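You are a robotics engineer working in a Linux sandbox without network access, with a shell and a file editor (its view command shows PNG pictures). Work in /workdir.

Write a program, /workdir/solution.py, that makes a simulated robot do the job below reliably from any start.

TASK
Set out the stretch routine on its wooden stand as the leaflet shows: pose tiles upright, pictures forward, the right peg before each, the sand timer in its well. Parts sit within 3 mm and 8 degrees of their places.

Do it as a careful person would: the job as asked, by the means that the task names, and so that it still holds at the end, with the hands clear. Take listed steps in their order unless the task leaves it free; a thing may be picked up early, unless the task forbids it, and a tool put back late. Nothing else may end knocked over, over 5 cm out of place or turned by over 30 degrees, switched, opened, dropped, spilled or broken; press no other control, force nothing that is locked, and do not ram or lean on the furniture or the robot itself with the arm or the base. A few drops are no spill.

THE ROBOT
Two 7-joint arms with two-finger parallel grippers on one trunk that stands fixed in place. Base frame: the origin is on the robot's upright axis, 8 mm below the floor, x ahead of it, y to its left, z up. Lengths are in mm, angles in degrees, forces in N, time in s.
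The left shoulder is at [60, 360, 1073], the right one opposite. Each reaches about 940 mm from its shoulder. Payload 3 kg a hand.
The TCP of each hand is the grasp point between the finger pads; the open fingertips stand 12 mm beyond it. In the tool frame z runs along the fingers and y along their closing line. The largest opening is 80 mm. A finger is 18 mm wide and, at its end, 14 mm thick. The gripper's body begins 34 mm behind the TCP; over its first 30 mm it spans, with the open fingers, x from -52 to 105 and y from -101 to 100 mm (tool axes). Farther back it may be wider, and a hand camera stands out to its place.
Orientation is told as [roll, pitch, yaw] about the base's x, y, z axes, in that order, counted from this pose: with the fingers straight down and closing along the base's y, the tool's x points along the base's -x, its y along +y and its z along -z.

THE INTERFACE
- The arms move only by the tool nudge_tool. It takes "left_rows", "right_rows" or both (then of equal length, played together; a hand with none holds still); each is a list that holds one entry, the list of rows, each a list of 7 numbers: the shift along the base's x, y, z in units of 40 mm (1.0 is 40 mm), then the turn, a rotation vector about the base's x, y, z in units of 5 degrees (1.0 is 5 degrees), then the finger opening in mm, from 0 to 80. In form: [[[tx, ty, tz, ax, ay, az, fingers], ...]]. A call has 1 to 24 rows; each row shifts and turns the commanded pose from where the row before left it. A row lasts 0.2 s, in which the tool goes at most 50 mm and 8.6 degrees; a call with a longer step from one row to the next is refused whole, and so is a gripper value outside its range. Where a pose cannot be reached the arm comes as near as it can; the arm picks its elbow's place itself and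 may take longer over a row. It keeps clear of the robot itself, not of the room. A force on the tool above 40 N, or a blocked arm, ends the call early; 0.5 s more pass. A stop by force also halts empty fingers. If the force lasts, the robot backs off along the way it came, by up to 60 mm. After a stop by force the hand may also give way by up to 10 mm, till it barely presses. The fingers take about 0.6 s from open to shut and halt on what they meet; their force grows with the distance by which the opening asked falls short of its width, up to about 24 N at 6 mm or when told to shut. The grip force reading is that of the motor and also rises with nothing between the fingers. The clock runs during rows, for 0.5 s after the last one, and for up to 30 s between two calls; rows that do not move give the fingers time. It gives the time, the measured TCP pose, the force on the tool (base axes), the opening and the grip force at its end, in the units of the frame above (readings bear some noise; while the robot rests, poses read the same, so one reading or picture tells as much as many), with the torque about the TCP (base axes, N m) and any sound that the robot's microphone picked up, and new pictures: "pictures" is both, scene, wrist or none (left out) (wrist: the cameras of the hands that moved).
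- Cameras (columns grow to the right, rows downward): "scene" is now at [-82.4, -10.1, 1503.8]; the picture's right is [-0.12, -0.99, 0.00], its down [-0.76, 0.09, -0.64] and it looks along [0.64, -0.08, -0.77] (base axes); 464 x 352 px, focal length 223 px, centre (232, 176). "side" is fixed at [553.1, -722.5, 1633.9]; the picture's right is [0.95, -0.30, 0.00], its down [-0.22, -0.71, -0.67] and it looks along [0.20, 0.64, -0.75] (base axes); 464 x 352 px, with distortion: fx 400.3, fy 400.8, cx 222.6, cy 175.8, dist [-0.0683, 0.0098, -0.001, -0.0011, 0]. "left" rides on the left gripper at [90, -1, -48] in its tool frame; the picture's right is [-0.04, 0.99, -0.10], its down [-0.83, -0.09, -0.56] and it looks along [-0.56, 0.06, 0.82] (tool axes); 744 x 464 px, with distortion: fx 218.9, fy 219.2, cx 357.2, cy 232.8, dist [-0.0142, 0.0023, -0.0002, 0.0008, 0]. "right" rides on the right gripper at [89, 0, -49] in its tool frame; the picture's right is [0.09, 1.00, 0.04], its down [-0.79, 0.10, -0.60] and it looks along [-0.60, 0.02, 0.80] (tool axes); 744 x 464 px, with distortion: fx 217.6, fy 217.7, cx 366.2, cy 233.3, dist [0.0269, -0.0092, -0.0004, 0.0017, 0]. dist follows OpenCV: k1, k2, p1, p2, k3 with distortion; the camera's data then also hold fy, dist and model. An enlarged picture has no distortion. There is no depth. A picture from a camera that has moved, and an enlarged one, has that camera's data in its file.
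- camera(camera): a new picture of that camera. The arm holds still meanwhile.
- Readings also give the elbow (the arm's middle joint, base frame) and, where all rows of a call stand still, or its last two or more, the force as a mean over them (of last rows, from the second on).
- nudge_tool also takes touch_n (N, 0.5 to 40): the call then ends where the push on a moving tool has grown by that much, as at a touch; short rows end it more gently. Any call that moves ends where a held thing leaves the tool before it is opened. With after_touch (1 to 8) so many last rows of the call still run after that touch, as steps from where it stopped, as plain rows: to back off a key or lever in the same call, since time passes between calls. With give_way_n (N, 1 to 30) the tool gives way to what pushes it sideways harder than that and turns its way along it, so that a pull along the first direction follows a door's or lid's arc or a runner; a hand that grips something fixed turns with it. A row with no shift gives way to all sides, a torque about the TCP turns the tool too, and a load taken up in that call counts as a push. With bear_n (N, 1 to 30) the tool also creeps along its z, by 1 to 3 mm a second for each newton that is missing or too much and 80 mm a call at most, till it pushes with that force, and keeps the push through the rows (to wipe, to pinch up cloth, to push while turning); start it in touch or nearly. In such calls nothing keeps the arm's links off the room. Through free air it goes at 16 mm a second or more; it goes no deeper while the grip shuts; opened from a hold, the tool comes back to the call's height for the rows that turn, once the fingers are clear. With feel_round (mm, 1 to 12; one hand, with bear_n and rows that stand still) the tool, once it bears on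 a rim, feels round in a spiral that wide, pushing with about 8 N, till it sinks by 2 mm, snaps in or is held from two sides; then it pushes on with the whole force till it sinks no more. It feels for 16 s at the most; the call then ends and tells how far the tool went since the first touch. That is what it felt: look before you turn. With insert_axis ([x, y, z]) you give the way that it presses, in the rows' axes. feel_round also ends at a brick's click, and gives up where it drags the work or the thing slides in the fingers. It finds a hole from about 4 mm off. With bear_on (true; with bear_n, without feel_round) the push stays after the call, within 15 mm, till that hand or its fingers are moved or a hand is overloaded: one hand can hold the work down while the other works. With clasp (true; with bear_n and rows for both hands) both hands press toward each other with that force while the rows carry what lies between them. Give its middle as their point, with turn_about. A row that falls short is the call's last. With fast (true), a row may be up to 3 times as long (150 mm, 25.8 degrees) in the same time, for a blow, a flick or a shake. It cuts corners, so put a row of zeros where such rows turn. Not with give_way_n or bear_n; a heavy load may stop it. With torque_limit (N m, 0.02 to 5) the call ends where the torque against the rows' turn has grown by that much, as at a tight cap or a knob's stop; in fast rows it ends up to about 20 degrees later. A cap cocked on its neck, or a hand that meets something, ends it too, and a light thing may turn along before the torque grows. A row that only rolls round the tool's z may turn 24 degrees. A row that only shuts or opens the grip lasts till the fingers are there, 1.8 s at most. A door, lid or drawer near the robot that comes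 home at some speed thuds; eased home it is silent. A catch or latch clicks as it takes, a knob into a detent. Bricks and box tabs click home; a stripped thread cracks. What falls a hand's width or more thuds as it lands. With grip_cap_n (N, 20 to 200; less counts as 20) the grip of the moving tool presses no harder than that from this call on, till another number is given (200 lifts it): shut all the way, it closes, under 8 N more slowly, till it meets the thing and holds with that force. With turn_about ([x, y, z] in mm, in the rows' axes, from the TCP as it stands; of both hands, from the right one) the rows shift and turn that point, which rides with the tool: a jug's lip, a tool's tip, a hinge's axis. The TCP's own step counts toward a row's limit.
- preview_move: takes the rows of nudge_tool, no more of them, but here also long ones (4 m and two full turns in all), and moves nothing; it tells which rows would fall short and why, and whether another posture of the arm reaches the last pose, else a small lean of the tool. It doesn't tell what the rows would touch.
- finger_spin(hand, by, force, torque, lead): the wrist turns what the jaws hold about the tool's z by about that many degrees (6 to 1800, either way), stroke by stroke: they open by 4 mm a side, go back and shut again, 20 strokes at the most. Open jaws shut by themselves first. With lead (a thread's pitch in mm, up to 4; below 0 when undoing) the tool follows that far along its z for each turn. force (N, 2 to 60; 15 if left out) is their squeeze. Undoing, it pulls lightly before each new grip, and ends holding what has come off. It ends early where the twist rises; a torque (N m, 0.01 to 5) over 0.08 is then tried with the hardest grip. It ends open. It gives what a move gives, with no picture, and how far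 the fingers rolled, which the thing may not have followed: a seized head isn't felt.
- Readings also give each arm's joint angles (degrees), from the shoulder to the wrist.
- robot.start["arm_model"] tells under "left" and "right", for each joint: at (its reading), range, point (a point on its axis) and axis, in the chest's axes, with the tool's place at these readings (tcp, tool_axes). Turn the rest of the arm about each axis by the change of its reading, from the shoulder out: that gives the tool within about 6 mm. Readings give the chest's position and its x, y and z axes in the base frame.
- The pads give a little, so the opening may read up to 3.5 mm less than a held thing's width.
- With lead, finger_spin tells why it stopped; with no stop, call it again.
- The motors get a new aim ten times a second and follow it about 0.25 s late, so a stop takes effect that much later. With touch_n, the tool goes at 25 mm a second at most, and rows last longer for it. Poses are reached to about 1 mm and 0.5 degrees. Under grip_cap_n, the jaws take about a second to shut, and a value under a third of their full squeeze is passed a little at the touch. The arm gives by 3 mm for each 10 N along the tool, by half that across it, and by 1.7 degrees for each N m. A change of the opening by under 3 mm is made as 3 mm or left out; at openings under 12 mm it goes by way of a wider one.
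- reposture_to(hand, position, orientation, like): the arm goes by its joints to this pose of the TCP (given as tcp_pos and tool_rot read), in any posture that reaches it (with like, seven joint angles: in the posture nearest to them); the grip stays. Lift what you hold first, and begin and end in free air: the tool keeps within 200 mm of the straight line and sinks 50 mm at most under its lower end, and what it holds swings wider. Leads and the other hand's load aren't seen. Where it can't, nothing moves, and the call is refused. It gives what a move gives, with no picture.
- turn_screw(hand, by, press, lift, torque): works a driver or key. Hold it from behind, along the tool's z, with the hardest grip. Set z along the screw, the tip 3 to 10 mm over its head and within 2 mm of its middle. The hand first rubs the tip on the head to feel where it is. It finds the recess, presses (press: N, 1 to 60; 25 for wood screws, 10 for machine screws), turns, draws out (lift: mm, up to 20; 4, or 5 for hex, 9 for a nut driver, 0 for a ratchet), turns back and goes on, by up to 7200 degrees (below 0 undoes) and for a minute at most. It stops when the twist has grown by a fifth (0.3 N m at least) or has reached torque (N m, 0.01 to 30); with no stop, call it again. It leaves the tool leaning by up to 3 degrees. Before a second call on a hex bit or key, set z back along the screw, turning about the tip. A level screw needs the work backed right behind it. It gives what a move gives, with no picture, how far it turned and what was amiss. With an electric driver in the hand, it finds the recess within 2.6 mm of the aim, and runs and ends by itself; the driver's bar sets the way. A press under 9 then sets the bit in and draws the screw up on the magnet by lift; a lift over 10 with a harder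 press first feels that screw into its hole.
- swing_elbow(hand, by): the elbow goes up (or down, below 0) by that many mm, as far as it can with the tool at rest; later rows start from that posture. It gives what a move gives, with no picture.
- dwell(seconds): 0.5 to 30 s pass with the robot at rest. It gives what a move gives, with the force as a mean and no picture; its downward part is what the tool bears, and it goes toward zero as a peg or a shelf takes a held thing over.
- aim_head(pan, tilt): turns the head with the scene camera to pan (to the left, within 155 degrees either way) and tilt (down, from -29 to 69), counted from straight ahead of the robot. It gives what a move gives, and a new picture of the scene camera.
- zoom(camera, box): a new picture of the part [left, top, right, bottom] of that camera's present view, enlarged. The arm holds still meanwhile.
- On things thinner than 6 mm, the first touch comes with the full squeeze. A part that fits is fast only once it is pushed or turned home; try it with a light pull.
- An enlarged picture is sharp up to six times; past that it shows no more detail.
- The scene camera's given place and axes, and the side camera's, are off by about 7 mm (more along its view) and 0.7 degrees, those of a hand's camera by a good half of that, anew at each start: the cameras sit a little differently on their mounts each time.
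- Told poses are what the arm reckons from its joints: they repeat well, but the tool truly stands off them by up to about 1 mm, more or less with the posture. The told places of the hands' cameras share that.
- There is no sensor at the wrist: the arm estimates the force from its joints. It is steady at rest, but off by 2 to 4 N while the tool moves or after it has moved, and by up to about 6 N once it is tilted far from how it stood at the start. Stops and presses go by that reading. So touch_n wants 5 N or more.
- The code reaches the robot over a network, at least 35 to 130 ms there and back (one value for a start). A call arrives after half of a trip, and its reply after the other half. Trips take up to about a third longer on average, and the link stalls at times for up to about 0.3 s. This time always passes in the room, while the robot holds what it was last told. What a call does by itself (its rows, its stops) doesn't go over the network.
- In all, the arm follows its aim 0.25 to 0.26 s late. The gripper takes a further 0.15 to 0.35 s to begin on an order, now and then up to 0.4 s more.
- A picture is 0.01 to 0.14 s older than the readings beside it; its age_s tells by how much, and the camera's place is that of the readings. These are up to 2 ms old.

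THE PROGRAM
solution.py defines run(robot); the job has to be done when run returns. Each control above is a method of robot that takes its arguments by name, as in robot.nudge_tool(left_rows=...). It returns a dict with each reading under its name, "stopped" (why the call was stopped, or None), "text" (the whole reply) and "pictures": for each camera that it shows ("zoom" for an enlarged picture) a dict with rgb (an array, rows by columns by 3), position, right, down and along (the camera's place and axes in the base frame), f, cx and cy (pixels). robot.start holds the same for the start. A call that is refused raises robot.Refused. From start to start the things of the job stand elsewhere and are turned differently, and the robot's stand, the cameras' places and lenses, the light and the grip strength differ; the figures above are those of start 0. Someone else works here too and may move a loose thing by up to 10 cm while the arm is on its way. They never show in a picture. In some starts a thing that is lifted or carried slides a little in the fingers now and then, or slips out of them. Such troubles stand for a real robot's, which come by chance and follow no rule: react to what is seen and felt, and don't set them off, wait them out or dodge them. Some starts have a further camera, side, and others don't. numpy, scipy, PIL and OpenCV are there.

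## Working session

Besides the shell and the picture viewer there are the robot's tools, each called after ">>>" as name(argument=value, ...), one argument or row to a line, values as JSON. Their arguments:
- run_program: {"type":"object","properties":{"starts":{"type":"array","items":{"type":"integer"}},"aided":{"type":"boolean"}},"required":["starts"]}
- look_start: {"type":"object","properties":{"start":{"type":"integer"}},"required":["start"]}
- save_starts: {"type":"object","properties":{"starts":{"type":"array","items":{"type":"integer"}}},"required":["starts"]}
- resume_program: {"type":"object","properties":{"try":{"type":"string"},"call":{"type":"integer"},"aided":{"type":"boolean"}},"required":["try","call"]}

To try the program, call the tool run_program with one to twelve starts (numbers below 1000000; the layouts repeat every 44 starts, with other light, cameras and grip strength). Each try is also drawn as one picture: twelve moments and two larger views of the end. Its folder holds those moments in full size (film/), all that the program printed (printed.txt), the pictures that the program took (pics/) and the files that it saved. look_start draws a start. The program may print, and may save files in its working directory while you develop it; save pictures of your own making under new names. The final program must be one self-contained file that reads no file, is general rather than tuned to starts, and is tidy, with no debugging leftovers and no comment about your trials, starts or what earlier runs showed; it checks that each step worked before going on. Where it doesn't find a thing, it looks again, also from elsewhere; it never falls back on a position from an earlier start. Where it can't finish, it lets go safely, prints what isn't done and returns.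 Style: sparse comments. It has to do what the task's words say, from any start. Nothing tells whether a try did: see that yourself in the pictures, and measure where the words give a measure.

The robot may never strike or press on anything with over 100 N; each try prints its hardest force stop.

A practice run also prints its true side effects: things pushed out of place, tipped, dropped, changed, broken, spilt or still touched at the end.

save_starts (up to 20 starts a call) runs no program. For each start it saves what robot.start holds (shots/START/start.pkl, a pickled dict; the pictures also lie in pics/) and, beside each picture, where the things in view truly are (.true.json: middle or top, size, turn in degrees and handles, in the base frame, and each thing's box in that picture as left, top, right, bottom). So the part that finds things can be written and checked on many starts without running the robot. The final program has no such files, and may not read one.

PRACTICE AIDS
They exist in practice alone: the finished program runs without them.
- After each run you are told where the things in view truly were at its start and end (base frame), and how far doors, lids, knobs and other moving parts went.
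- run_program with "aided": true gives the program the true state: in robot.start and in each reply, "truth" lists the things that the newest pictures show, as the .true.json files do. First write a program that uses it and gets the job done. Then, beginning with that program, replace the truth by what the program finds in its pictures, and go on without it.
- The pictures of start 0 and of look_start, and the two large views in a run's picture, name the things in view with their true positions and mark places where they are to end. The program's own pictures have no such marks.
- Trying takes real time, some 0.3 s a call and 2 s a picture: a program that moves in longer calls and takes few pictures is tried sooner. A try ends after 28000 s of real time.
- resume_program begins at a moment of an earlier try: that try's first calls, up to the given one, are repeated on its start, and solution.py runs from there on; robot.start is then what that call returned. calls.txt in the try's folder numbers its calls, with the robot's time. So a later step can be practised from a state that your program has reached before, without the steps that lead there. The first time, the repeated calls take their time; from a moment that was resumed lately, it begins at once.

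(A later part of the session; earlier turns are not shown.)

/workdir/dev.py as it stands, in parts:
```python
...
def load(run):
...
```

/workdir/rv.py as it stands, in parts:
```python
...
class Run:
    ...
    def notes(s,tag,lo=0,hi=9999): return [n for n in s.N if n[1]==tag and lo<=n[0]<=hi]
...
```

```bash
cd /workdir && cat src/a_base.py src/b_parts.py src/dev_tail.py; cat notes.py calls.py
```

```text
"""Sets out the stretch routine: pose tiles, breath pegs and sand timer on their stand.

Poses are 4 x 4 matrices in the base frame (mm, degrees). The frames of the stand and the mat
have x away from the robot, y to its left and z = 0 on the mat. A part's frame has its origin
in the middle of its foot and z along it; a tile's picture faces its -x.
"""
import itertools
from collections import Counter
from contextlib import suppress
from dataclasses import dataclass, replace

import cv2
import numpy as np
from scipy.optimize import least_squares, linear_sum_assignment
from scipy.spatial import ConvexHull
from scipy.spatial.transform import Rotation
from scipy.stats import gmean

UP = np.array([0.0, 0.0, 1.0])
RANDOM = np.random.default_rng(0)


class Trouble(Exception):
    """A step did not work out."""


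# ---------------------------------------------------------------- geometry

def pose(position=(0, 0, 0), turn=(0, 0, 0)):
    """One pose or many, from positions and rotation vectors."""
    position, turn = np.broadcast_arrays(np.asarray(position, float), np.asarray(turn, float))
    out = np.zeros(position.shape[:-1] + (4, 4))
    matrices = Rotation.from_rotvec(np.radians(turn).reshape(-1, 3)).as_matrix()
    out[..., :3, :3] = matrices.reshape(position.shape[:-1] + (3, 3))
    out[..., :3, 3] = position
    out[..., 3, 3] = 1
    return out


def level(x, y, z, yaw=0):
    x, y, z, yaw = np.broadcast_arrays(x, y, z, yaw)
    return pose(np.stack([x, y, z], -1), yaw[..., None] * UP)


def inverse(frame):
    return np.linalg.inv(frame)


def apply(frame, points):
    points = np.asarray(points, frame.dtype)
    shift = frame[:, None, :3, 3] if frame.ndim == 3 else frame[:3, 3]
    return points @ np.swapaxes(frame[..., :3, :3], -1, -2) + shift


def shifted(frame, by):
    out = frame.copy()
    out[..., :3, 3] += by
    return out


def turn_of(frame):
    return Rotation.from_matrix(frame[..., :3, :3]).as_rotvec(degrees=True)


def yaw_of(frame):
    return np.degrees(np.arctan2(frame[..., 1, 0], frame[..., 0, 0]))


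def norm(vectors):
    return np.sqrt(np.einsum('...i,...i', vectors, vectors))


def unit(vectors):
    return vectors / np.maximum(norm(vectors), 1e-9)[..., None]


def angle(a, b):
    return np.degrees(np.arccos(np.clip(np.sum(unit(a) * unit(b), -1), -1, 1)))


def grid(*axes):
    return np.stack(np.meshgrid(*axes, indexing='ij'), -1).reshape(-1, len(axes)).astype(float)


def box(x, y, z, frame=np.eye(4)):
    """A box from its spans in a frame, as its middle's pose and its half sizes."""
    spans = np.array([x, y, z], float)
    return frame @ pose(spans.mean(1)), np.ptp(spans, axis=1) / 2


def placed(boxes, frame):
    return [(frame @ middle, half) for middle, half in boxes]


# ---------------------------------------------------------------- the kit's dimensions

COLUMNS = (145, 71, -3, -77)
SLOTS = np.array([(x, y, z) for x, z in ((102, 52), (38, 24)) for y in COLUMNS], float)
HOLES = SLOTS - (32, 0, 0)
WELL = np.array([22.0, -152.0, 24.0])
DIGITS = HOLES + [(-0.1, 18.9, 0), (0.2, 18.7, 0), (0.2, 18.3, 0), (0.05, 18.15, 0),
                  (0.5, 18.9, 0), (0.0, 19.25, 0), (1.8, 18.6, 0), (0.25, 18.5, 0)]


# ---------------------------------------------------------------- parts and hands as solids

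# Ranges of hue, saturation and value, in pictures scaled so that the grey mat is (1, 1, 1).
COLOURS = {
    'pink': ((-36, -9), (0.42, 1), (0.7, 4)), 'orange': ((16, 32), (0.6, 1), (0.7, 4)),
    'yellow': ((37, 53), (0.66, 1), (0.7, 4)), 'green': ((92, 142), (0.33, 1), (0.4, 4)),
    'teal': ((155, 195), (0.35, 1), (0.4, 4)), 'blue': ((205, 238), (0.35, 1), (0.4, 4)),
    'purple': ((254, 308), (0.3, 1), (0.4, 4)), 'grey': ((-180, 180), (0, 0.2), (0.45, 1.15)),
    'red': ((-10, 14), (0.55, 1), (0.6, 4)), 'white': ((-180, 180), (0, 0.15), (1.25, 4)),
    'black': ((-180, 180), (0, 0.35), (0, 0.62)), 'steel': ((-180, 180), (0, 0.4), (0, 4)),
    'sand': ((-40, 8), (0.22, 0.7), (0.5, 4)), 'wood': ((20, 55), (0.17, 0.45), (1.05, 4))}
SIDE_SHADE = np.float32((0.24, 0.3, 0.37))
TILE_COLOURS, PEG_COLOURS = list(COLOURS)[:8], list(COLOURS)[8:11]


def lathe(*profile):
    turns = np.radians(np.arange(0, 360, 20))
    return np.array([(r * np.cos(t), r * np.sin(t), z) for r, z in profile for t in turns])


def edge_points(corners, spacing, least):
    """Points on a convex solid's edges, each with its two faces' normals and the solid's middle."""
    hull = ConvexHull(corners)
    normals = hull.equations[:, :3]
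    for face, neighbours in enumerate(hull.neighbors):
        for other in neighbours:
            if other > face and normals[face] @ normals[other] < 0.999:
                start, end = corners[np.intersect1d(hull.simplices[face], hull.simplices[other])]
                count = max(least, round(norm(end - start) / spacing))
                for share in (np.arange(count) + 0.5) / count:
                    point = start + share * (end - start)
                    yield point, normals[face], normals[other], corners.mean(0)


class Kind:
    """A shape, as convex solids from the foot up, with the ways that it can rest on a top."""

    def __init__(self, name, solids, spacing, spins=1, lying=(), steady=()):
        self.name, self.rests, self.steady = name, [pose(), *lying], steady
        self.spins = level(0, 0, 0, np.arange(spins) * 360 / spins)
        self.corners = np.concatenate(solids)
        self.boxes = [box(*zip(solid.min(0), solid.max(0))) for solid in solids]
        self.heart, self.half = self.boxes[-1][0][:3, 3], self.boxes[-1][1]
        edges = [list(edge_points(solid, spacing, 1 if spins > 1 else 4)) for solid in solids]
        self.edges = np.concatenate(edges).astype(np.float32).transpose(1, 0, 2)
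        self.lower = np.arange(self.edges.shape[1])[::-1] >= len(edges[-1])


TILE = Kind('tile', [grid((-4, 4), (-26, 26), (0, 72))], spacing=5,
            lying=[pose((-36, 0, 4), (0, 90, 0)), pose((36, 0, 4), (0, -90, 0)),
                   pose((0, 36, 26), (90, 0, 0)), pose((0, -36, 26), (-90, 0, 0)),
                   pose((0, 0, 72), (180, 0, 0))], steady=range(6))
PEG = Kind('peg', [lathe((3, 0), (4, 1), (4, 14)), lathe((7, 14), (7, 32), (5, 34))],
           spacing=2.5, spins=24,
           lying=[pose((-24, 0, 7), (0, 90, 0)), pose((0, 0, 34), (180, 0, 0))], steady=[1])
TIMER = Kind('sand timer', [lathe((13, 0), (13, 20)), lathe((13, 60), (13, 78), (11, 80))],
             spacing=4, spins=24, lying=[pose((-40, 0, 13), (0, 90, 0))], steady=[0, 1])
SAND = grid((-2, 2), (-2, 2), (24, 27, 30))
STAND = Kind('stand', [grid((-10, 54), (-185, 185), (0, 24)),
                       grid((54, 118), (-185, 185), (0, 52))], spacing=20)
RACK = Kind('rack', [grid((-110, 110), (-35, 35), (0, 12))], spacing=8)
STRIP = Kind('strip', [grid((-13, 13), (-164.5, 164.5), (0, 17.5))], spacing=6)
MAT = Kind('mat', [grid((-240, 400), (-700, 700), (-60, -8)),
                   grid((-135, 135), (-300, 300), (-40, 0))], spacing=100)
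OPEN_GROUND = (-55, -120, 0), (-45, 120, 20)
# Beside and behind the mat stand other things, which the hands keep away from.
OTHER_THINGS = [box((-10, 400), (315, 700), (0, 73)), box((20, 400), (-700, -310), (0, 62)),
                box((255, 500), (-700, 700), (0, 400))]


@dataclass(eq=False)
class Part:
    kind: Kind
    colour: str
    pose: np.ndarray = None
    figure: np.ndarray = None
    certainty: float = 0
    tint: float = 0

    def __str__(self):
        return f'{self.colour} {self.kind.name}'

    @property
    def boxes(self):
        return [] if self.pose is None else placed(self.kind.boxes, self.pose)


def finger_boxes(opening):
    boxes = []
    for turn in (0, 180):
        pad = level(0, 0, 0, turn) @ pose((0, opening / 2, 0))
        boxes += [box((-9, 9), (0, 14), (-7, 12), pad),
                  box((-10, 10), (-7, 7), (-38, 0), pad @ pose((0, 8, 0), (24, 0, 0)))]
    return boxes


PALM_BOXES = [box((-21, 21), (-104, 104), (-56, -34)), box((-31, 31), (-104, 104), (-100, -56)),
              box((-53, -21), (-22, 22), (-76, -36)), box((-55, 55), (-55, 55), (-230, -100))]
CAMERA_BOXES = [box((76, 116), (-17, 17), (-78, -36)), box((21, 76), (-12, 12), (-90, -52))]


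def hand_boxes(opening):
    return finger_boxes(opening) + PALM_BOXES + CAMERA_BOXES


def gaps(frames, boxes, obstacles, within):
    """For boxes riding on each of the frames, the gaps to obstacles that are less than within.

    Gives the index of each gap's frame, and the gap by the separating axis test.
    """
    fixed = np.float32([middle for middle, _ in obstacles]).reshape(-1, 4, 4)
    fixed_half = np.float32([half for _, half in obstacles]).reshape(-1, 3)
    fixed_extent = np.einsum('oij,oj->oi', abs(fixed[:, :3, :3]), fixed_half)
    indices, widths = [], []
    for middle, half in boxes:
        moving, half = (frames @ middle).astype(np.float32), half.astype(np.float32)
        apart = fixed[:, :3, 3] - moving[:, None, :3, 3]
        extent = abs(moving[:, :3, :3]) @ half + within
        index, other = np.nonzero((abs(apart) < extent[:, None] + fixed_extent).all(-1))
        a, b = (frame[:, :3, :3].transpose(0, 2, 1) for frame in (moving[index], fixed[other]))
        crossed = np.cross(a[:, :, None], b[:, None]).reshape(-1, 9, 3)
        axes = np.concatenate([a, b, unit(crossed + np.float32(1e-5))], 1)
        spans = np.concatenate([a * half[:, None], b * fixed_half[other, :, None]], 1)
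        width = (abs(axes @ apart[index, other, :, None])[..., 0]
                 - abs(axes @ spans.transpose(0, 2, 1)).sum(-1)).max(-1)
        indices.append(index[width < within])
        widths.append(width[width < within])
    return np.concatenate(indices), np.concatenate(widths)


def touching(boxes, obstacles, within):
    return bool(boxes) and len(gaps(pose()[None], boxes, obstacles, within)[0]) > 0


NOTES = []
def note(*a):
    import copy
    NOTES.append((len(LOG) - 1,) + copy.deepcopy(a))
_run = run
def run(robot):
    import pickle, time, traceback
    log = []
    def slim(r):
        d = {k: v for k, v in r.items() if k not in ('pictures',)}
        d['pictures'] = {c: {k: v for k, v in p.items() if k != 'rgb'} for c, p in (r.get('pictures') or {}).items()}
        return d
    class Rec:
        Refused = robot.Refused
        start = robot.start
        def __getattr__(self, name):
            def call(**kw):
                t = time.time()
                if len(log) > 1500: raise RuntimeError('too many calls')
                try:
                    r = getattr(robot, name)(**kw)
                except robot.Refused as e:
                    log.append((name, kw, {'refused': str(e)}, 0)); print('REFUSED', name, e); raise
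                log.append((name, kw, slim(r), time.time() - t))
                return r
            return call
    log.append(('start', {}, slim(robot.start), 0))
    globals()['LOG'] = log
    t0 = time.time()
    try:
        _run(Rec())
    except Exception:
        print('CRASH', traceback.format_exc())
    finally:
        pickle.dump(log, open('log.pkl', 'wb'))
        if 'NOTES' in globals(): pickle.dump(NOTES, open('notes.pkl', 'wb'))
        print('real', round(time.time() - t0), 'in calls', round(sum(l[3] for l in log)), 'cpu', round(time.process_time()))
import sys,pickle,numpy as np
from scipy.spatial.transform import Rotation as R
np.set_printoptions(precision=1,suppress=True,linewidth=200)
def f(a):
    if isinstance(a,np.ndarray) and a.shape==(4,4):
        return '<%s %s>'%(a[:3,3],R.from_matrix(a[:3,:3]).as_euler('xyz',degrees=True))
    if isinstance(a,(float,np.floating)): return '%.2f'%a
    if isinstance(a,(list,tuple)): return '['+' '.join(f(x) for x in a)+']'
    if isinstance(a,dict): return '{'+' '.join(str(k)+':'+f(v) for k,v in a.items())+'}'
    return str(a)
if __name__=='__main__':
    run=sys.argv[1]; lo,hi=int(sys.argv[2]),int(sys.argv[3]); tags=sys.argv[4:]
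    N=pickle.load(open(f'runs/{run}/notes.pkl','rb'))
    import re
    for n in N:
        if lo<=n[0]<=hi and (n[1] in tags if tags else n[1] not in('try','search','round','there','survey','calibrated')):
            print(re.sub(r'\s+',' ',' '.join(f(x) for x in n)).replace('[ ','['))
import sys,pickle,numpy as np
np.set_printoptions(precision=1,suppress=True,linewidth=200)
run=sys.argv[1]; lo,hi=int(sys.argv[2]),int(sys.argv[3])
log=pickle.load(open(f'runs/{run}/log.pkl','rb'))
for i,(n,kw,r,t) in enumerate(log):
    if lo<=i<=hi:
        if n=='nudge_tool' and 'refused' not in r:
            h='left' if 'left_rows' in kw else 'right'; rows=np.array(kw[h+'_rows'][0])
            print(i,h,len(rows),(rows[:,:3].sum(0)*40),(rows[:,3:6].sum(0)*5),rows[-1,6],{k:v for k,v in kw.items() if 'rows' not in k},'t',r['time_s'],np.array(r[h+'_tcp_pos']),np.array(r[h+'_tool_rot']),'F',np.array(r[h+'_force']),'w',r[h+'_width'],(r['stopped'] or '')[:70], np.array(r[h+'_joint angles']).round().astype(int) if len(sys.argv)>4 else '')
        else: print(i,n,{k:v for k,v in kw.items() if 'rows' not in k},r.get('refused',''), r.get('text','')[:300] if n=='preview_move' else '')
```

```bash
cd /workdir && python notes.py 020_start133 100 200 | cut -c1-260
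```

```text
105 stand 42 8 <[668.7 -25.9 814.9] [0. 0. -5.6]>
124 stand 41 8 <[668.6 -25.8 814.9] [0. 0. -5.6]>
124 move orange tile 6.71 left 52 <[737.7 226.6 860.3] [176.3 3.5 172.5]> wood stand <[777. 34.8 850.9] [0. 0. -5.6]>
129 seen orange tile <[794. 221. 829.7] [6.8 71.5 -177.8]>
132 gripped orange tile -0.36 51.20 [2. 0.9 -0.2]
133 reference orange tile <[794.2 222.1 829.7] [-11.5 71.2 162.5]> <[795.1 222.4 831.3] [-11.5 71.2 162.5]>
135 hold orange tile <[793.8 221.9 852. ] [-11.5 71.2 162.4]> [-2. 0. -4.] 0.26 0.46
140 hold orange tile <[777.2 34.6 895.1] [0.1 -0. -5.5]> [1. 0. 2.] 0.73 0.74
140 digits [1 3]
140 seat wood stand <[668.6 -25.7 815. ] [0. 0. -5.7]>
143 hold orange tile <[779.8 33.7 868.7] [-0.2 -0. -5.9]> [-3. 0. 4.] 0.62 0.67
143 digits [1 3]
143 seat wood stand <[668.7 -25.5 814.8] [0. 0. -5.7]>
145 hold orange tile <[776.5 34.4 872.3] [-0.2 -0. -5.9]> [3. 0. -1.] 0.69 0.70
145 digits [1 3]
145 seat wood stand <[668.6 -25.8 815. ] [0. 0. -5.6]>
147 lower 0 0 10.93 [2.2 1.9 -1.8]
149 lower 0 0 10.24 [1.2 1.5 -1.1]
151 lower 1.60 0 10.63 [2.3 0.5 -0.3]
153 lower 1.60 0 10.18 [2.1 0.6 0.3]
155 lower -1.60 0 10.23 [1.1 0.2 -2.2]
157 lower -1.60 0 10.67 [1.8 0.3 -2. ]
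159 lower 0 1.60 10.33 [1.8 0.3 -1.4]
161 lower 0 1.60 9.69 [0.8 1.2 -0.9]
161 put orange tile True [0.8 1.2 -0.9]
163 move yellow tile 2.16 left 52 <[602.3 234.1 884. ] [179.5 -20. 176.3]> wood stand <[769.8 -38.9 851. ] [0. 0. -5.6]>
170 seen yellow tile <[601.3 234.1 816.1] [-0.5 -0. 175.8]>
173 gripped yellow tile 0.34 52.00 [0. -0.9 0.6]
174 reference yellow tile <[601.4 234.9 816.2] [-0.8 -0. 175.9]> <[601.3 233.9 816.1] [-0.8 -0. 175.9]>
176 hold yellow tile <[601. 234.8 838. ] [-0.8 -0. 175.9]> [0. 0. 0.] 0.93 0.93
181 hold yellow tile <[769.9 -39.1 894.9] [-0.1 -0.1 -5.8]> [-3. 0. 2.] 0.87 0.91
181 digits [3]
181 seat wood stand <[668.6 -25.8 815. ] [0. 0. -5.6]>
184 hold yellow tile <[770.1 -39.1 873. ] [-0.1 -0.1 -5.8]> [-2. 0. 1.] 0.82 0.85
184 digits [4]
184 seat wood stand <[668.6 -25.8 815. ] [0. 0. -5.6]>
186 lower 0 0 -1.21 [-0.3 0.7 -0.5]
187 lower 0 0 -0.41 [-0.4 0.2 -0.5]
187 put yellow tile True [-0.4 0.2 -0.5]
189 move green tile 2.08 right 52 <[662.1 228.1 883.5] [-179.9 -30.6 -6.1]> wood stand <[762.5 -112.5 851. ] [0. 0. -5.6]>
197 seen green tile <[662.7 228.2 815.9] [0.1 -0.6 -5.5]>
200 gripped green tile -0.05 52.00 [3. -2.6 0.7]
```

```bash
cd /workdir && cat runs/020_start133/printed.txt | head -40; ls runs/020_start133/pics | sed -n 1,400p | awk 'NR%1==0' | tr '\n' ' ' | cut -c1-2500; cat look.py; cat mont.py
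```

```text
the orange tile has slipped out of the fingers
not done: the orange tile is not in its place
real 1560 in calls 1074 cpu 286
000_left.json 000_left.png 000_right.json 000_right.png 000_scene.json 000_scene.png 000_side.json 000_side.png 005_scene.json 005_scene.png 006_zoom.json 006_zoom.png 007_scene.json 007_scene.png 008_zoom.json 008_zoom.png 009_zoom.json 009_zoom.png 013_left.json 013_left.png 015_left.json 015_left.png 018_left.json 018_left.png 020_left.json 020_left.png 026_right.json 026_right.png 028_right.json 028_right.png 031_right.json 031_right.png 033_right.json 033_right.png 036_scene.json 036_scene.png 037_zoom.json 037_zoom.png 040_left.json 040_left.png 042_left.json 042_left.png 044_left.json 044_left.png 050_right.json 050_right.png 053_right.json 053_right.png 056_right.json 056_right.png 058_scene.json 058_scene.png 059_zoom.json 059_zoom.png 060_zoom.json 060_zoom.png 069_left.json 069_left.png 074_left.json 074_left.png 076_left.json 076_left.png 080_left.json 080_left.png 084_left.json 084_left.png 096_left.json 096_left.png 100_left.json 100_left.png 103_left.json 103_left.png 106_left.json 106_left.png 109_left.json 109_left.png 111_left.json 111_left.png 116_right.json 116_right.png 118_right.json 118_right.png 120_right.json 120_right.png 125_scene.json 125_scene.png 126_zoom.json 126_zoom.png 127_zoom.json 127_zoom.png 131_left.json 131_left.png 133_left.json 133_left.png 135_left.json 135_left.png 140_right.json 140_right.png 142_right.json 142_right.png 144_right.json 144_right.png 146_scene.json 146_scene.png 147_zoom.json 147_zoom.png 148_zoom.json 148_zoom.png 154_left.json 154_left.png 158_left.json 158_left.png 160_left.json 160_left.png 166_left.json 166_left.png 169_left.json 169_left.png 171_left.json 171_left.png 199_left.json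 199_left.png 204_left.json 204_left.png 206_left.json 206_left.png 212_left.json 212_left.png 215_left.json 215_left.png 229_right.json 229_right.png 233_right.json 233_right.png 235_right.json 235_right.png 240_right.json 240_right.png 243_right.json 243_right.png 256_right.json 256_right.png 261_right.json 261_right.png 263_right.json 263_right.png 267_right.json 267_right.png 271_right.json 271_right.png 282_right.json 282_right.png 287_right.json 287_right.png 289_right.json 289_right.png 294_right.json 294_right.png 297_right.json 297_right.png 308_left.json 308_left.png 312_left.json 312_left.png 314_left.json 314_left.png 319_left.json 319_left.png 322_left.json 322_left.png 338_right.json 338_right.png 342_right.json 342_right.png 344_right.json 344_right.png 349_right.json 349_right.png 352_right.json 35
import sys
from rv import *
# look.py RUN:SURVEYCALL:NAME ... -> best views of part with fit
ims=[]
for a in sys.argv[1:]:
    run,call,name=a.split(':'); R=Run(run); sc,V=survey_of(R,int(call)); T=[t for v in V[::-1] for t in v.pic['reply'].get('truth') or []]
    for p in sc.parts:
        if str(p)==name and p.pose is not None and (not sc.socket_of(p,2.5) or p.kind is TILE):
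            L=inverse(sc.mat.pose)@p.pose; off,t=truth_off(globals(),p,T); h=apply(p.pose,p.kind.heart)
            print(a,'kit',apply(L,p.kind.heart).round(),'X',h[0].round(),'up',L[2,:3].round(2),'axis',L[:3,2].round(2),'err',None if off is None else off.round(1),t and t['tilt'])
            W=sorted(V,key=lambda v:-v.sees(apply(p.pose,p.kind.corners),sc.solids(p)).mean()+.1*v.mm_per_pixel(h))[:4]
            for v in W:
                k=400/(200/v.mm_per_pixel(h)); m=v.project(h); A=np.array([[k,0,200-k*m[0]],[0,k,150-k*m[1]]])
                im=cv2.warpAffine((v.rgb/v.camera.grey*105).clip(0,255).astype(np.uint8),A,(400,300),flags=cv2.INTER_CUBIC)
                for q in Outline(p,p.pose[None],v,sc.solids(p)).pixels: cv2.circle(im,tuple(int(x) for x in ((q*k+A[:,2])*8).round()),7,(0,255,0),-1,cv2.LINE_AA,3)
                ims.append(im)
mont(ims,'tmp/a.png',4)
import sys
from PIL import Image
def mont(files,out,cols=2,scale=1.0):
    ims=[Image.open(f).convert('RGB') if isinstance(f,str) else (f if isinstance(f,Image.Image) else Image.fromarray(f)) for f in files]
    ims=[i.resize((int(i.width*scale),int(i.height*scale)),Image.LANCZOS) for i in ims]
    w=max(i.width for i in ims);h=max(i.height for i in ims)
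    rows=(len(ims)+cols-1)//cols
    M=Image.new('RGB',(w*cols,h*rows))
    for k,i in enumerate(ims): M.paste(i,((k%cols)*w,(k//cols)*h))
    M.save(out)
if __name__=='__main__':
    mont(sys.argv[4:],sys.argv[1],int(sys.argv[2]),float(sys.argv[3]))
```

```bash
cd /workdir && P=runs/020_start133/pics; python mont.py tmp/a.png 2 1 $P/154_left.png $P/158_left.png $P/160_left.png $P/171_left.png $P/212_left.png $P/215_left.png; python calls.py 020_start133 145 166 | cut -c1-230
```

```text
145 camera {'camera': 'left'}  
146 left 4 [ 0.1 -0.2  0.3] [0.1 0.  0.1] 44.0 {} t 333.8 [763.1  36.3 940.5] [  0.6  68.2 174.7] F [ 1.5  2.6 -2.4] w 51.2  
147 left 9 [  0.1  -0.  -24.1] [0.1 0.  0.1] 44.0 {'touch_n': 12} t 335.9 [763.2  37.2 929.1] [  1.2  68.3 175.4] F [ 2.2  1.9 -1.8] w 51.2 stopped in row 7 (left hand): the force on the tool changed by as much 
148 left 22 [ 0. -0. -3.] [-0. -0. -0.] 44.0 {} t 340.9 [763.3  35.7 929. ] [  0.8  68.1 175. ] F [1.7 1.7 4.2] w 51.0  
149 left 5 [ 0.3 -1.1 -9.9] [0.5 0.1 0.1] 44.0 {'touch_n': 15} t 342.4 [765.1  35.5 928.6] [  0.2  69.  174.6] F [ 1.2  1.5 -1.1] w 51.0 stopped in row 5 (left hand): the force on the tool changed by as much 
150 left 8 [-3.2  0.8  3. ] [ 0.2  0.8 -0.1] 44.0 {} t 344.6 [761.6  36.4 931.4] [  0.6  68.1 174.9] F [ 2.4  0.6 -1.9] w 51.0  
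151 left 7 [  0.1  -0.  -15.4] [ 0.1 -0.   0. ] 44.0 {'touch_n': 12} t 346.2 [761.7  36.9 928.8] [  0.5  68.5 174.8] F [ 2.3  0.5 -0.3] w 51.0 stopped in row 5 (left hand): the force on the tool changed by as much 
152 left 22 [ 0.  0. -3.] [ 0.  0. -0.] 44.0 {} t 351.2 [760.6  35.6 928.7] [  0.5  68.3 174.6] F [2.1 1.  4.4] w 51.0  
153 left 5 [ 0.2 -0.6 -9.6] [0.2 0.3 0. ] 44.0 {'touch_n': 15} t 352.7 [761.5  35.8 928.4] [  0.5  68.9 174.7] F [2.1 0.6 0.3] w 51.0 stopped in row 5 (left hand): the force on the tool changed by as much 
154 left 8 [3.6 0.2 3. ] [0.3 0.7 0.1] 44.0 {} t 354.9 [765.   35.8 931.2] [  0.7  68.3 174.8] F [ 0.4  1.2 -3.3] w 51.0  
155 left 6 [  0.    0.1 -15.2] [0.1 0.  0.1] 44.0 {'touch_n': 12} t 356.4 [765.   35.5 928.4] [  0.6  68.5 174.7] F [ 1.1  0.2 -2.2] w 51.0 stopped in row 4 (left hand): the force on the tool changed by as much 
156 left 22 [-0.  0. -3.] [-0.  0. -0.] 44.0 {} t 361.4 [764.5  35.1 928.4] [  0.4  68.  174.8] F [ 1.  -0.4  3.7] w 51.0  
157 left 5 [ 0.1  0.5 -9.2] [0.3 0.3 0.2] 44.0 {'touch_n': 15} t 362.9 [764.7  34.9 928.8] [ -0.7  67.9 173.7] F [ 1.8  0.3 -2. ] w 51.0 stopped in row 4 (left hand): the force on the tool changed by as much 
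158 left 8 [-1.4 -0.4  3. ] [-0.3 -0.2  0. ] 44.0 {} t 365.1 [763.6  34.7 931.2] [  0.2  67.9 174.9] F [ 2.  -0.2 -2.2] w 51.0  
159 left 7 [ -0.1  -0.  -15.5] [ 0.  -0.1 -0.1] 44.0 {'touch_n': 12} t 366.6 [763.5  35.2 928.5] [  0.4  68.2 175. ] F [ 1.8  0.3 -1.4] w 51.0 stopped in row 5 (left hand): the force on the tool changed by as much 
160 left 22 [ 0. -0. -3.] [-0. -0. -0.] 44.0 {} t 371.7 [762.6  34.6 928.2] [  0.8  68.4 175.2] F [ 1.5 -0.4  3.8] w 51.0  
161 left 5 [-0.2 -0.7 -9.3] [ 0.2  0.  -0.3] 44.0 {'touch_n': 15} t 373.3 [762.9  34.5 927.9] [  1.   68.8 175.6] F [ 0.8  1.2 -0.9] w 51.0 stopped in row 5 (left hand): the force on the tool changed by as much 
162 left 2 [0. 0. 0.] [-0.  0. -0.] 58.0 {} t 374.7 [762.9  34.5 927.9] [  1.   68.8 175.5] F [ 0.9  1.3 -1.6] w 58.0  
163 left 5 [ 0.   0.1 22.2] [-0. -0. -0.] 58.0 {} t 376.3 [763.   34.1 950. ] [  1.   68.8 175.5] F [ 1.7  0.6 -3.4] w 58.0  
164 preview_move {}  every row is in reach
165 left 4 [0.  0.  5.1] [-0. -0.  0.] 58.0 {} t 377.8 [763.   34.2 954.8] [  1.   68.8 175.5] F [ 1.4  1.1 -3.7] w 58.0  
166 left 2 [0. 0. 0.] [0. 0. 0.] 68.0 {} t 379.2 [763.   34.2 954.8] [  1.   68.8 175.5] F [ 1.3  1.  -3.7] w 68.0  
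```

View /workdir/tmp/a.png

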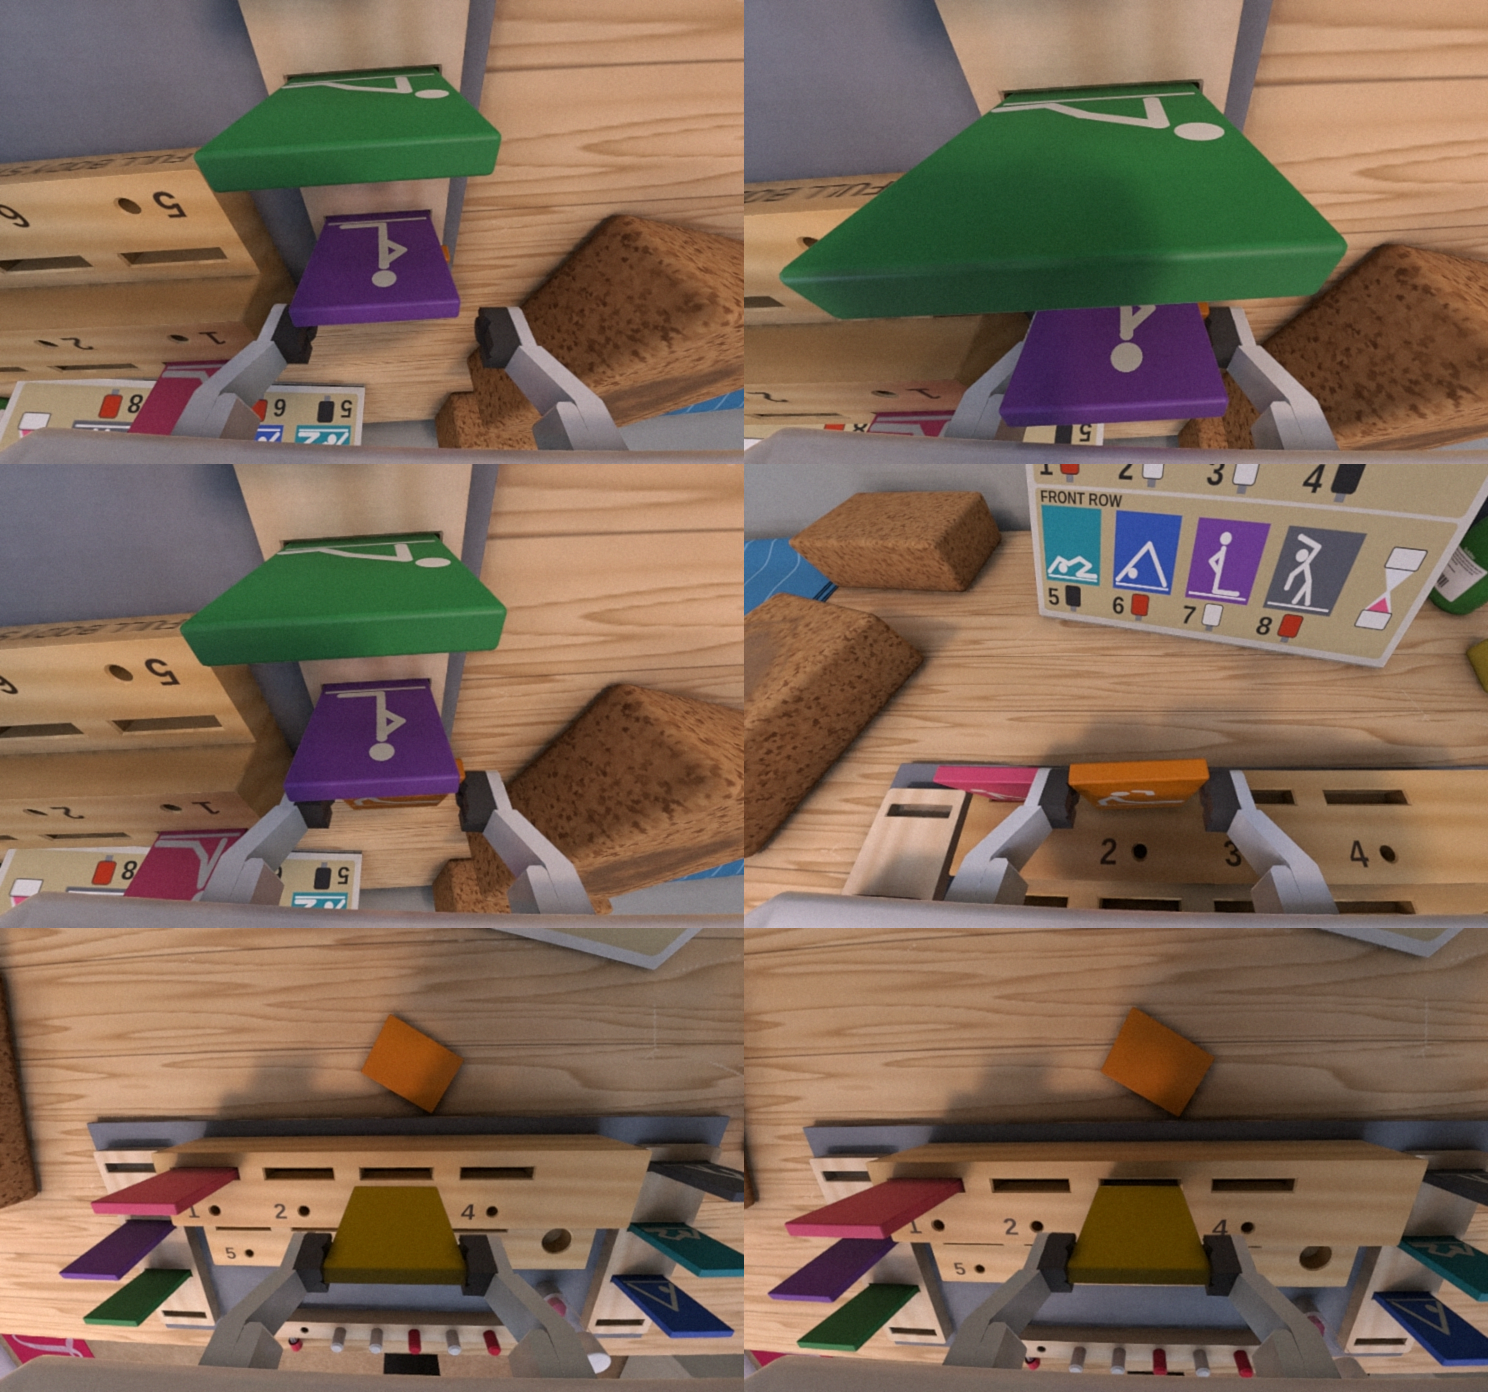

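```bash
cd /workdir && cat > tmp/t62.py <<'E'
import sys,pickle,glob,numpy as np
rows=[]
for d in sorted(glob.glob('runs/01[4-9]_*')+glob.glob('runs/02*_*')):
    try: N=pickle.load(open(d+'/notes.pkl','rb'))
    except Exception: continue
    L=[];seat=None
    for n in N:
        if n[1]=='seat': seat=n[2]
        if n[1]=='lower': L.append(round(float(n[4]),1))
        if n[1]=='put':
            rows.append((d[5:],n[0],n[2],seat,n[3],L)); L=[]
for kind in('tile','peg','timer'):
    for fx in ('stand','rack','strip','mat'):
        R=[r for r in rows if r[2].endswith(kind) and r[3] and r[3].endswith(fx) and r[5]]
        ok=np.array([r[5][-1] for r in R if r[4]])
        if len(ok): print(kind,fx,len(R),'ok',len(ok),np.percentile(ok,[0,5,50,95,99,100]).round(1))
for r in rows:
    if r[5] and (not r[4] or abs(r[5][-1])>3.2 or len(r[5])>3): print(*r)
E
python tmp/t62.py | cut -c1-170
```

```text
tile stand 739 ok 713 [-10.2  -1.2  -0.2   0.6   2.3   9.7]
tile rack 146 ok 143 [-11.4  -2.7  -0.2   1.3   2.1   2.5]
tile mat 21 ok 21 [-3.6 -1.2 -0.2  1.6  3.9  4.5]
peg stand 565 ok 564 [-13.4  -0.9  -0.2   0.5   1.4   2. ]
peg rack 43 ok 43 [-0.3  0.2  0.7  1.3  2.4  2.8]
peg strip 30 ok 30 [-5.4 -2.9 -0.8 -0.   2.1  3. ]
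peg mat 7 ok 7 [-0.5 -0.4 -0.1  0.5  0.5  0.5]
timer stand 69 ok 69 [-1.1 -0.8 -0.1  0.4  0.5  0.6]
014_start49 155 pink tile wood stand True [12.8, 12.1, -1.2, -0.5]
014_start49 346 blue tile wood stand False [13.2, 13.0, 12.9, 13.0, 12.7, 12.9, 13.0, 13.0, 13.1, 13.1, 14.7, 14.7, 12.8, 11.8]
014_start49 421 blue tile wood stand False [23.9, 23.9, 24.1, 24.1, 23.8, 24.6, 24.7]
014_start49 539 yellow tile wood stand False [17.4, 16.3, 18.2, 17.1, 17.0, 15.6, 18.7]
014_start49 561 yellow tile wood stand False [16.9, 16.3, 18.3, 17.4, 17.0, 15.4, 18.8]
014_start49 622 teal tile wood stand False [14.9, 14.8, 14.7, 14.7, 14.8, 14.7, 14.5, 14.5, 14.7, 14.6, 14.3, 14.3, 14.3, 14.3]
014_start49 651 teal tile wood stand False [14.4, 14.4, 14.3, 14.3, 14.3, 14.2, 14.2, 14.2, 14.0, 14.0, 14.0, 14.1, 14.0, 14.0]
014_start49 678 teal tile wood stand False [13.9, 13.8, 13.6, 13.6, 13.7, 13.7, 13.6, 13.6, 13.2, 13.2, 13.4, 13.3, 13.2, 13.2]
014_start49 705 teal tile wood stand False [13.3, 13.2, 13.2, 13.2, 13.0, 13.0, 13.0, 13.0, 12.7, 12.6, 12.4, 12.4, 12.4, 12.3]
014_start49 871 blue tile wood stand False [15.7, 15.6, 15.4, 15.5, 15.2, 15.4, 15.1]
014_start49 896 blue tile wood stand False [15.2, 15.2, 14.9, 14.8, 14.9, 14.8, 14.9, 14.8, 14.5, 14.5, 14.4, 14.3]
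014_start49 925 blue tile wood stand False [14.3, 14.3, 14.1, 13.9, 13.8, 13.7, 13.7, 13.6, 13.5, 13.5, 13.6, 13.3, 13.4, 13.4]
014_start49 1133 blue tile wood stand False [14.3, 14.4, 14.2, 14.3, 14.1, 14.1, 14.1, 14.1, 13.9, 13.7, 13.8, 13.8, 13.7, 13.7]
014_start49 1161 blue tile wood stand False [13.9, 13.9, 13.8, 13.7, 13.7, 13.6, 13.5, 13.6, 13.7, 13.6, 13.7, 13.6, 13.3, 13.3]
014_start49 1189 blue tile wood stand False [13.4, 13.4, 13.4, 13.4, 13.3, 13.4, 13.3, 13.3, 13.3, 13.4, 13.2, 13.1, 13.2, 12.9]
014_start49 1216 blue tile wood stand False [13.0, 13.0, 12.9, 12.9, 12.9, 12.9, 12.9, 12.9, 12.8, 12.8, 12.6, 12.6, 12.7, 12.6]
014_start49 1257 blue tile wood stand True [-1.9, -4.1]
014_start49 1290 blue tile wood stand False [16.9, 16.7, 16.7, 16.8, 16.5, 16.7, 16.6]
014_start49 1311 blue tile wood stand False [16.5, 16.6, 16.5, 16.3, 16.4, 16.6, 16.3]
014_start49 1333 blue tile wood stand False [16.3, 16.3, 15.8, 15.7, 15.3, 14.9, 14.6, 14.5, 14.1]
014_start49 1350 blue tile wood stand True [13.0, 12.4, 11.7, 10.7, 9.6, 8.3]
014_start49 1429 teal tile wood stand False [13.0, 12.9, 13.0, 13.3, 12.9, 12.9, 12.8, 12.6, 13.1, 12.7, 15.0, 15.0, 15.1]
014_start49 1455 teal tile wood stand False [15.1, 15.0, 14.9, 14.8, 15.0, 14.7, 14.7, 14.8, 14.7, 14.5, 14.6, 14.6, 14.6]
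014_start49 1483 teal tile wood stand False [14.5, 14.4, 14.2, 14.2, 14.2, 14.3, 14.2, 14.2, 14.3, 14.2, 13.8, 13.9, 14.0, 13.9]
014_start50 863 teal tile wood rack True [6.7, 6.0, 7.6, 7.2, -2.1, -2.4]
014_start56 498 yellow tile wood rack True [-2.4, -5.3]
014_start56 535 yellow tile wood rack True [7.1, 6.4, 6.0, 5.8, 5.0, 4.7, 4.2, 3.7, -1.5, -4.3]
014_start56 575 yellow tile wood stand False [12.3, 12.2, 12.4, 12.5, 12.2, 12.0, 12.0, 11.9, 11.7, 11.7, 11.4, 11.0, 10.6, 10.4]
014_start56 586 yellow tile wood stand True [10.1, 10.1, 9.5, 8.9]
014_start59 430 yellow tile wood rack False [7.0, 6.9, 6.7, 6.4, 6.2, 6.0, 6.3, 5.1, 4.7, 4.6, 3.7, 3.7, 4.3, 4.3]
014_start59 472 yellow tile grey mat True [-1.8, -3.6]
014_start59 502 yellow tile wood rack True [10.4, 10.4, 11.6, 11.5, 1.3]
015_start14 478 red peg wood strip True [-2.4, -5.4]
015_start14 604 grey tile wood stand True [15.6, 15.8, 15.3, 15.7, 15.4, 15.8, 15.6, 15.9, 15.4, -0.2]
015_start3 308 purple tile wood rack True [-1.7, -8.8]
016_start44 300 teal tile wood rack True [-1.8, -8.3]
016_start46 478 grey tile wood rack True [-1.8, -11.4]
016_start46 528 grey tile wood stand True [8.9, -2.4, -5.6]
016_start51 512 white peg wood stand True [-2.2, -3.4]
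016_start57 302 orange tile wood stand False [4.2]
016_start57 310 orange tile wood stand False [3.5]
016_start57 318 orange tile wood stand False [3.2]
016_start57 433 orange tile wood rack False [9.7, 9.7, 8.8, 9.6, 9.5, 9.2, 8.5]
016_start61 407 purple tile wood rack False [9.9, 9.7, 9.6, 9.7, 9.8, 9.4, 9.6]
016_start61 434 purple tile wood stand True [13.1, 12.9, 12.5, 12.1, 12.3, 10.9, 10.6, 8.5]
016_start62 241 green tile wood stand True [-1.9, -5.8]
016_start62 771 grey tile wood rack True [-1.5, -6.0]
017_start103 841 black peg wood stand False [14.0, 14.1, 13.7, 13.7, 13.6, 13.3, 12.1, 11.6, 10.1]
017_start106 1050 blue tile wood stand False [12.9, 12.6, 13.0, 12.4, 12.6, 12.5, 12.8, 12.5, 12.7, 12.6, 12.3, 12.2, 12.6, 12.4]
017_start106 1066 blue tile wood rack True [6.6, 6.0, 6.3, -0.9]
018_start23 583 white peg wood stand True [-2.4, -13.4]
018_start27 540 red peg wood stand True [-2.6, -12.0]
018_start30 233 grey tile wood stand True [-2.5, -3.4]
018_start31 657 red peg wood stand True [-2.7, -4.9]
019_start64 182 yellow tile wood stand True [19.0, 4.0, 3.9]
019_start68 1093 grey tile grey mat True [4.5]
020_start133 161 orange tile wood stand True [10.9, 10.2, 10.6, 10.2, 10.2, 10.7, 10.3, 9.7]
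020_start138 222 green tile wood stand True [3.4, -2.2, -10.2]
020_start140 94 purple tile wood stand True [-2.3, -5.4]
```

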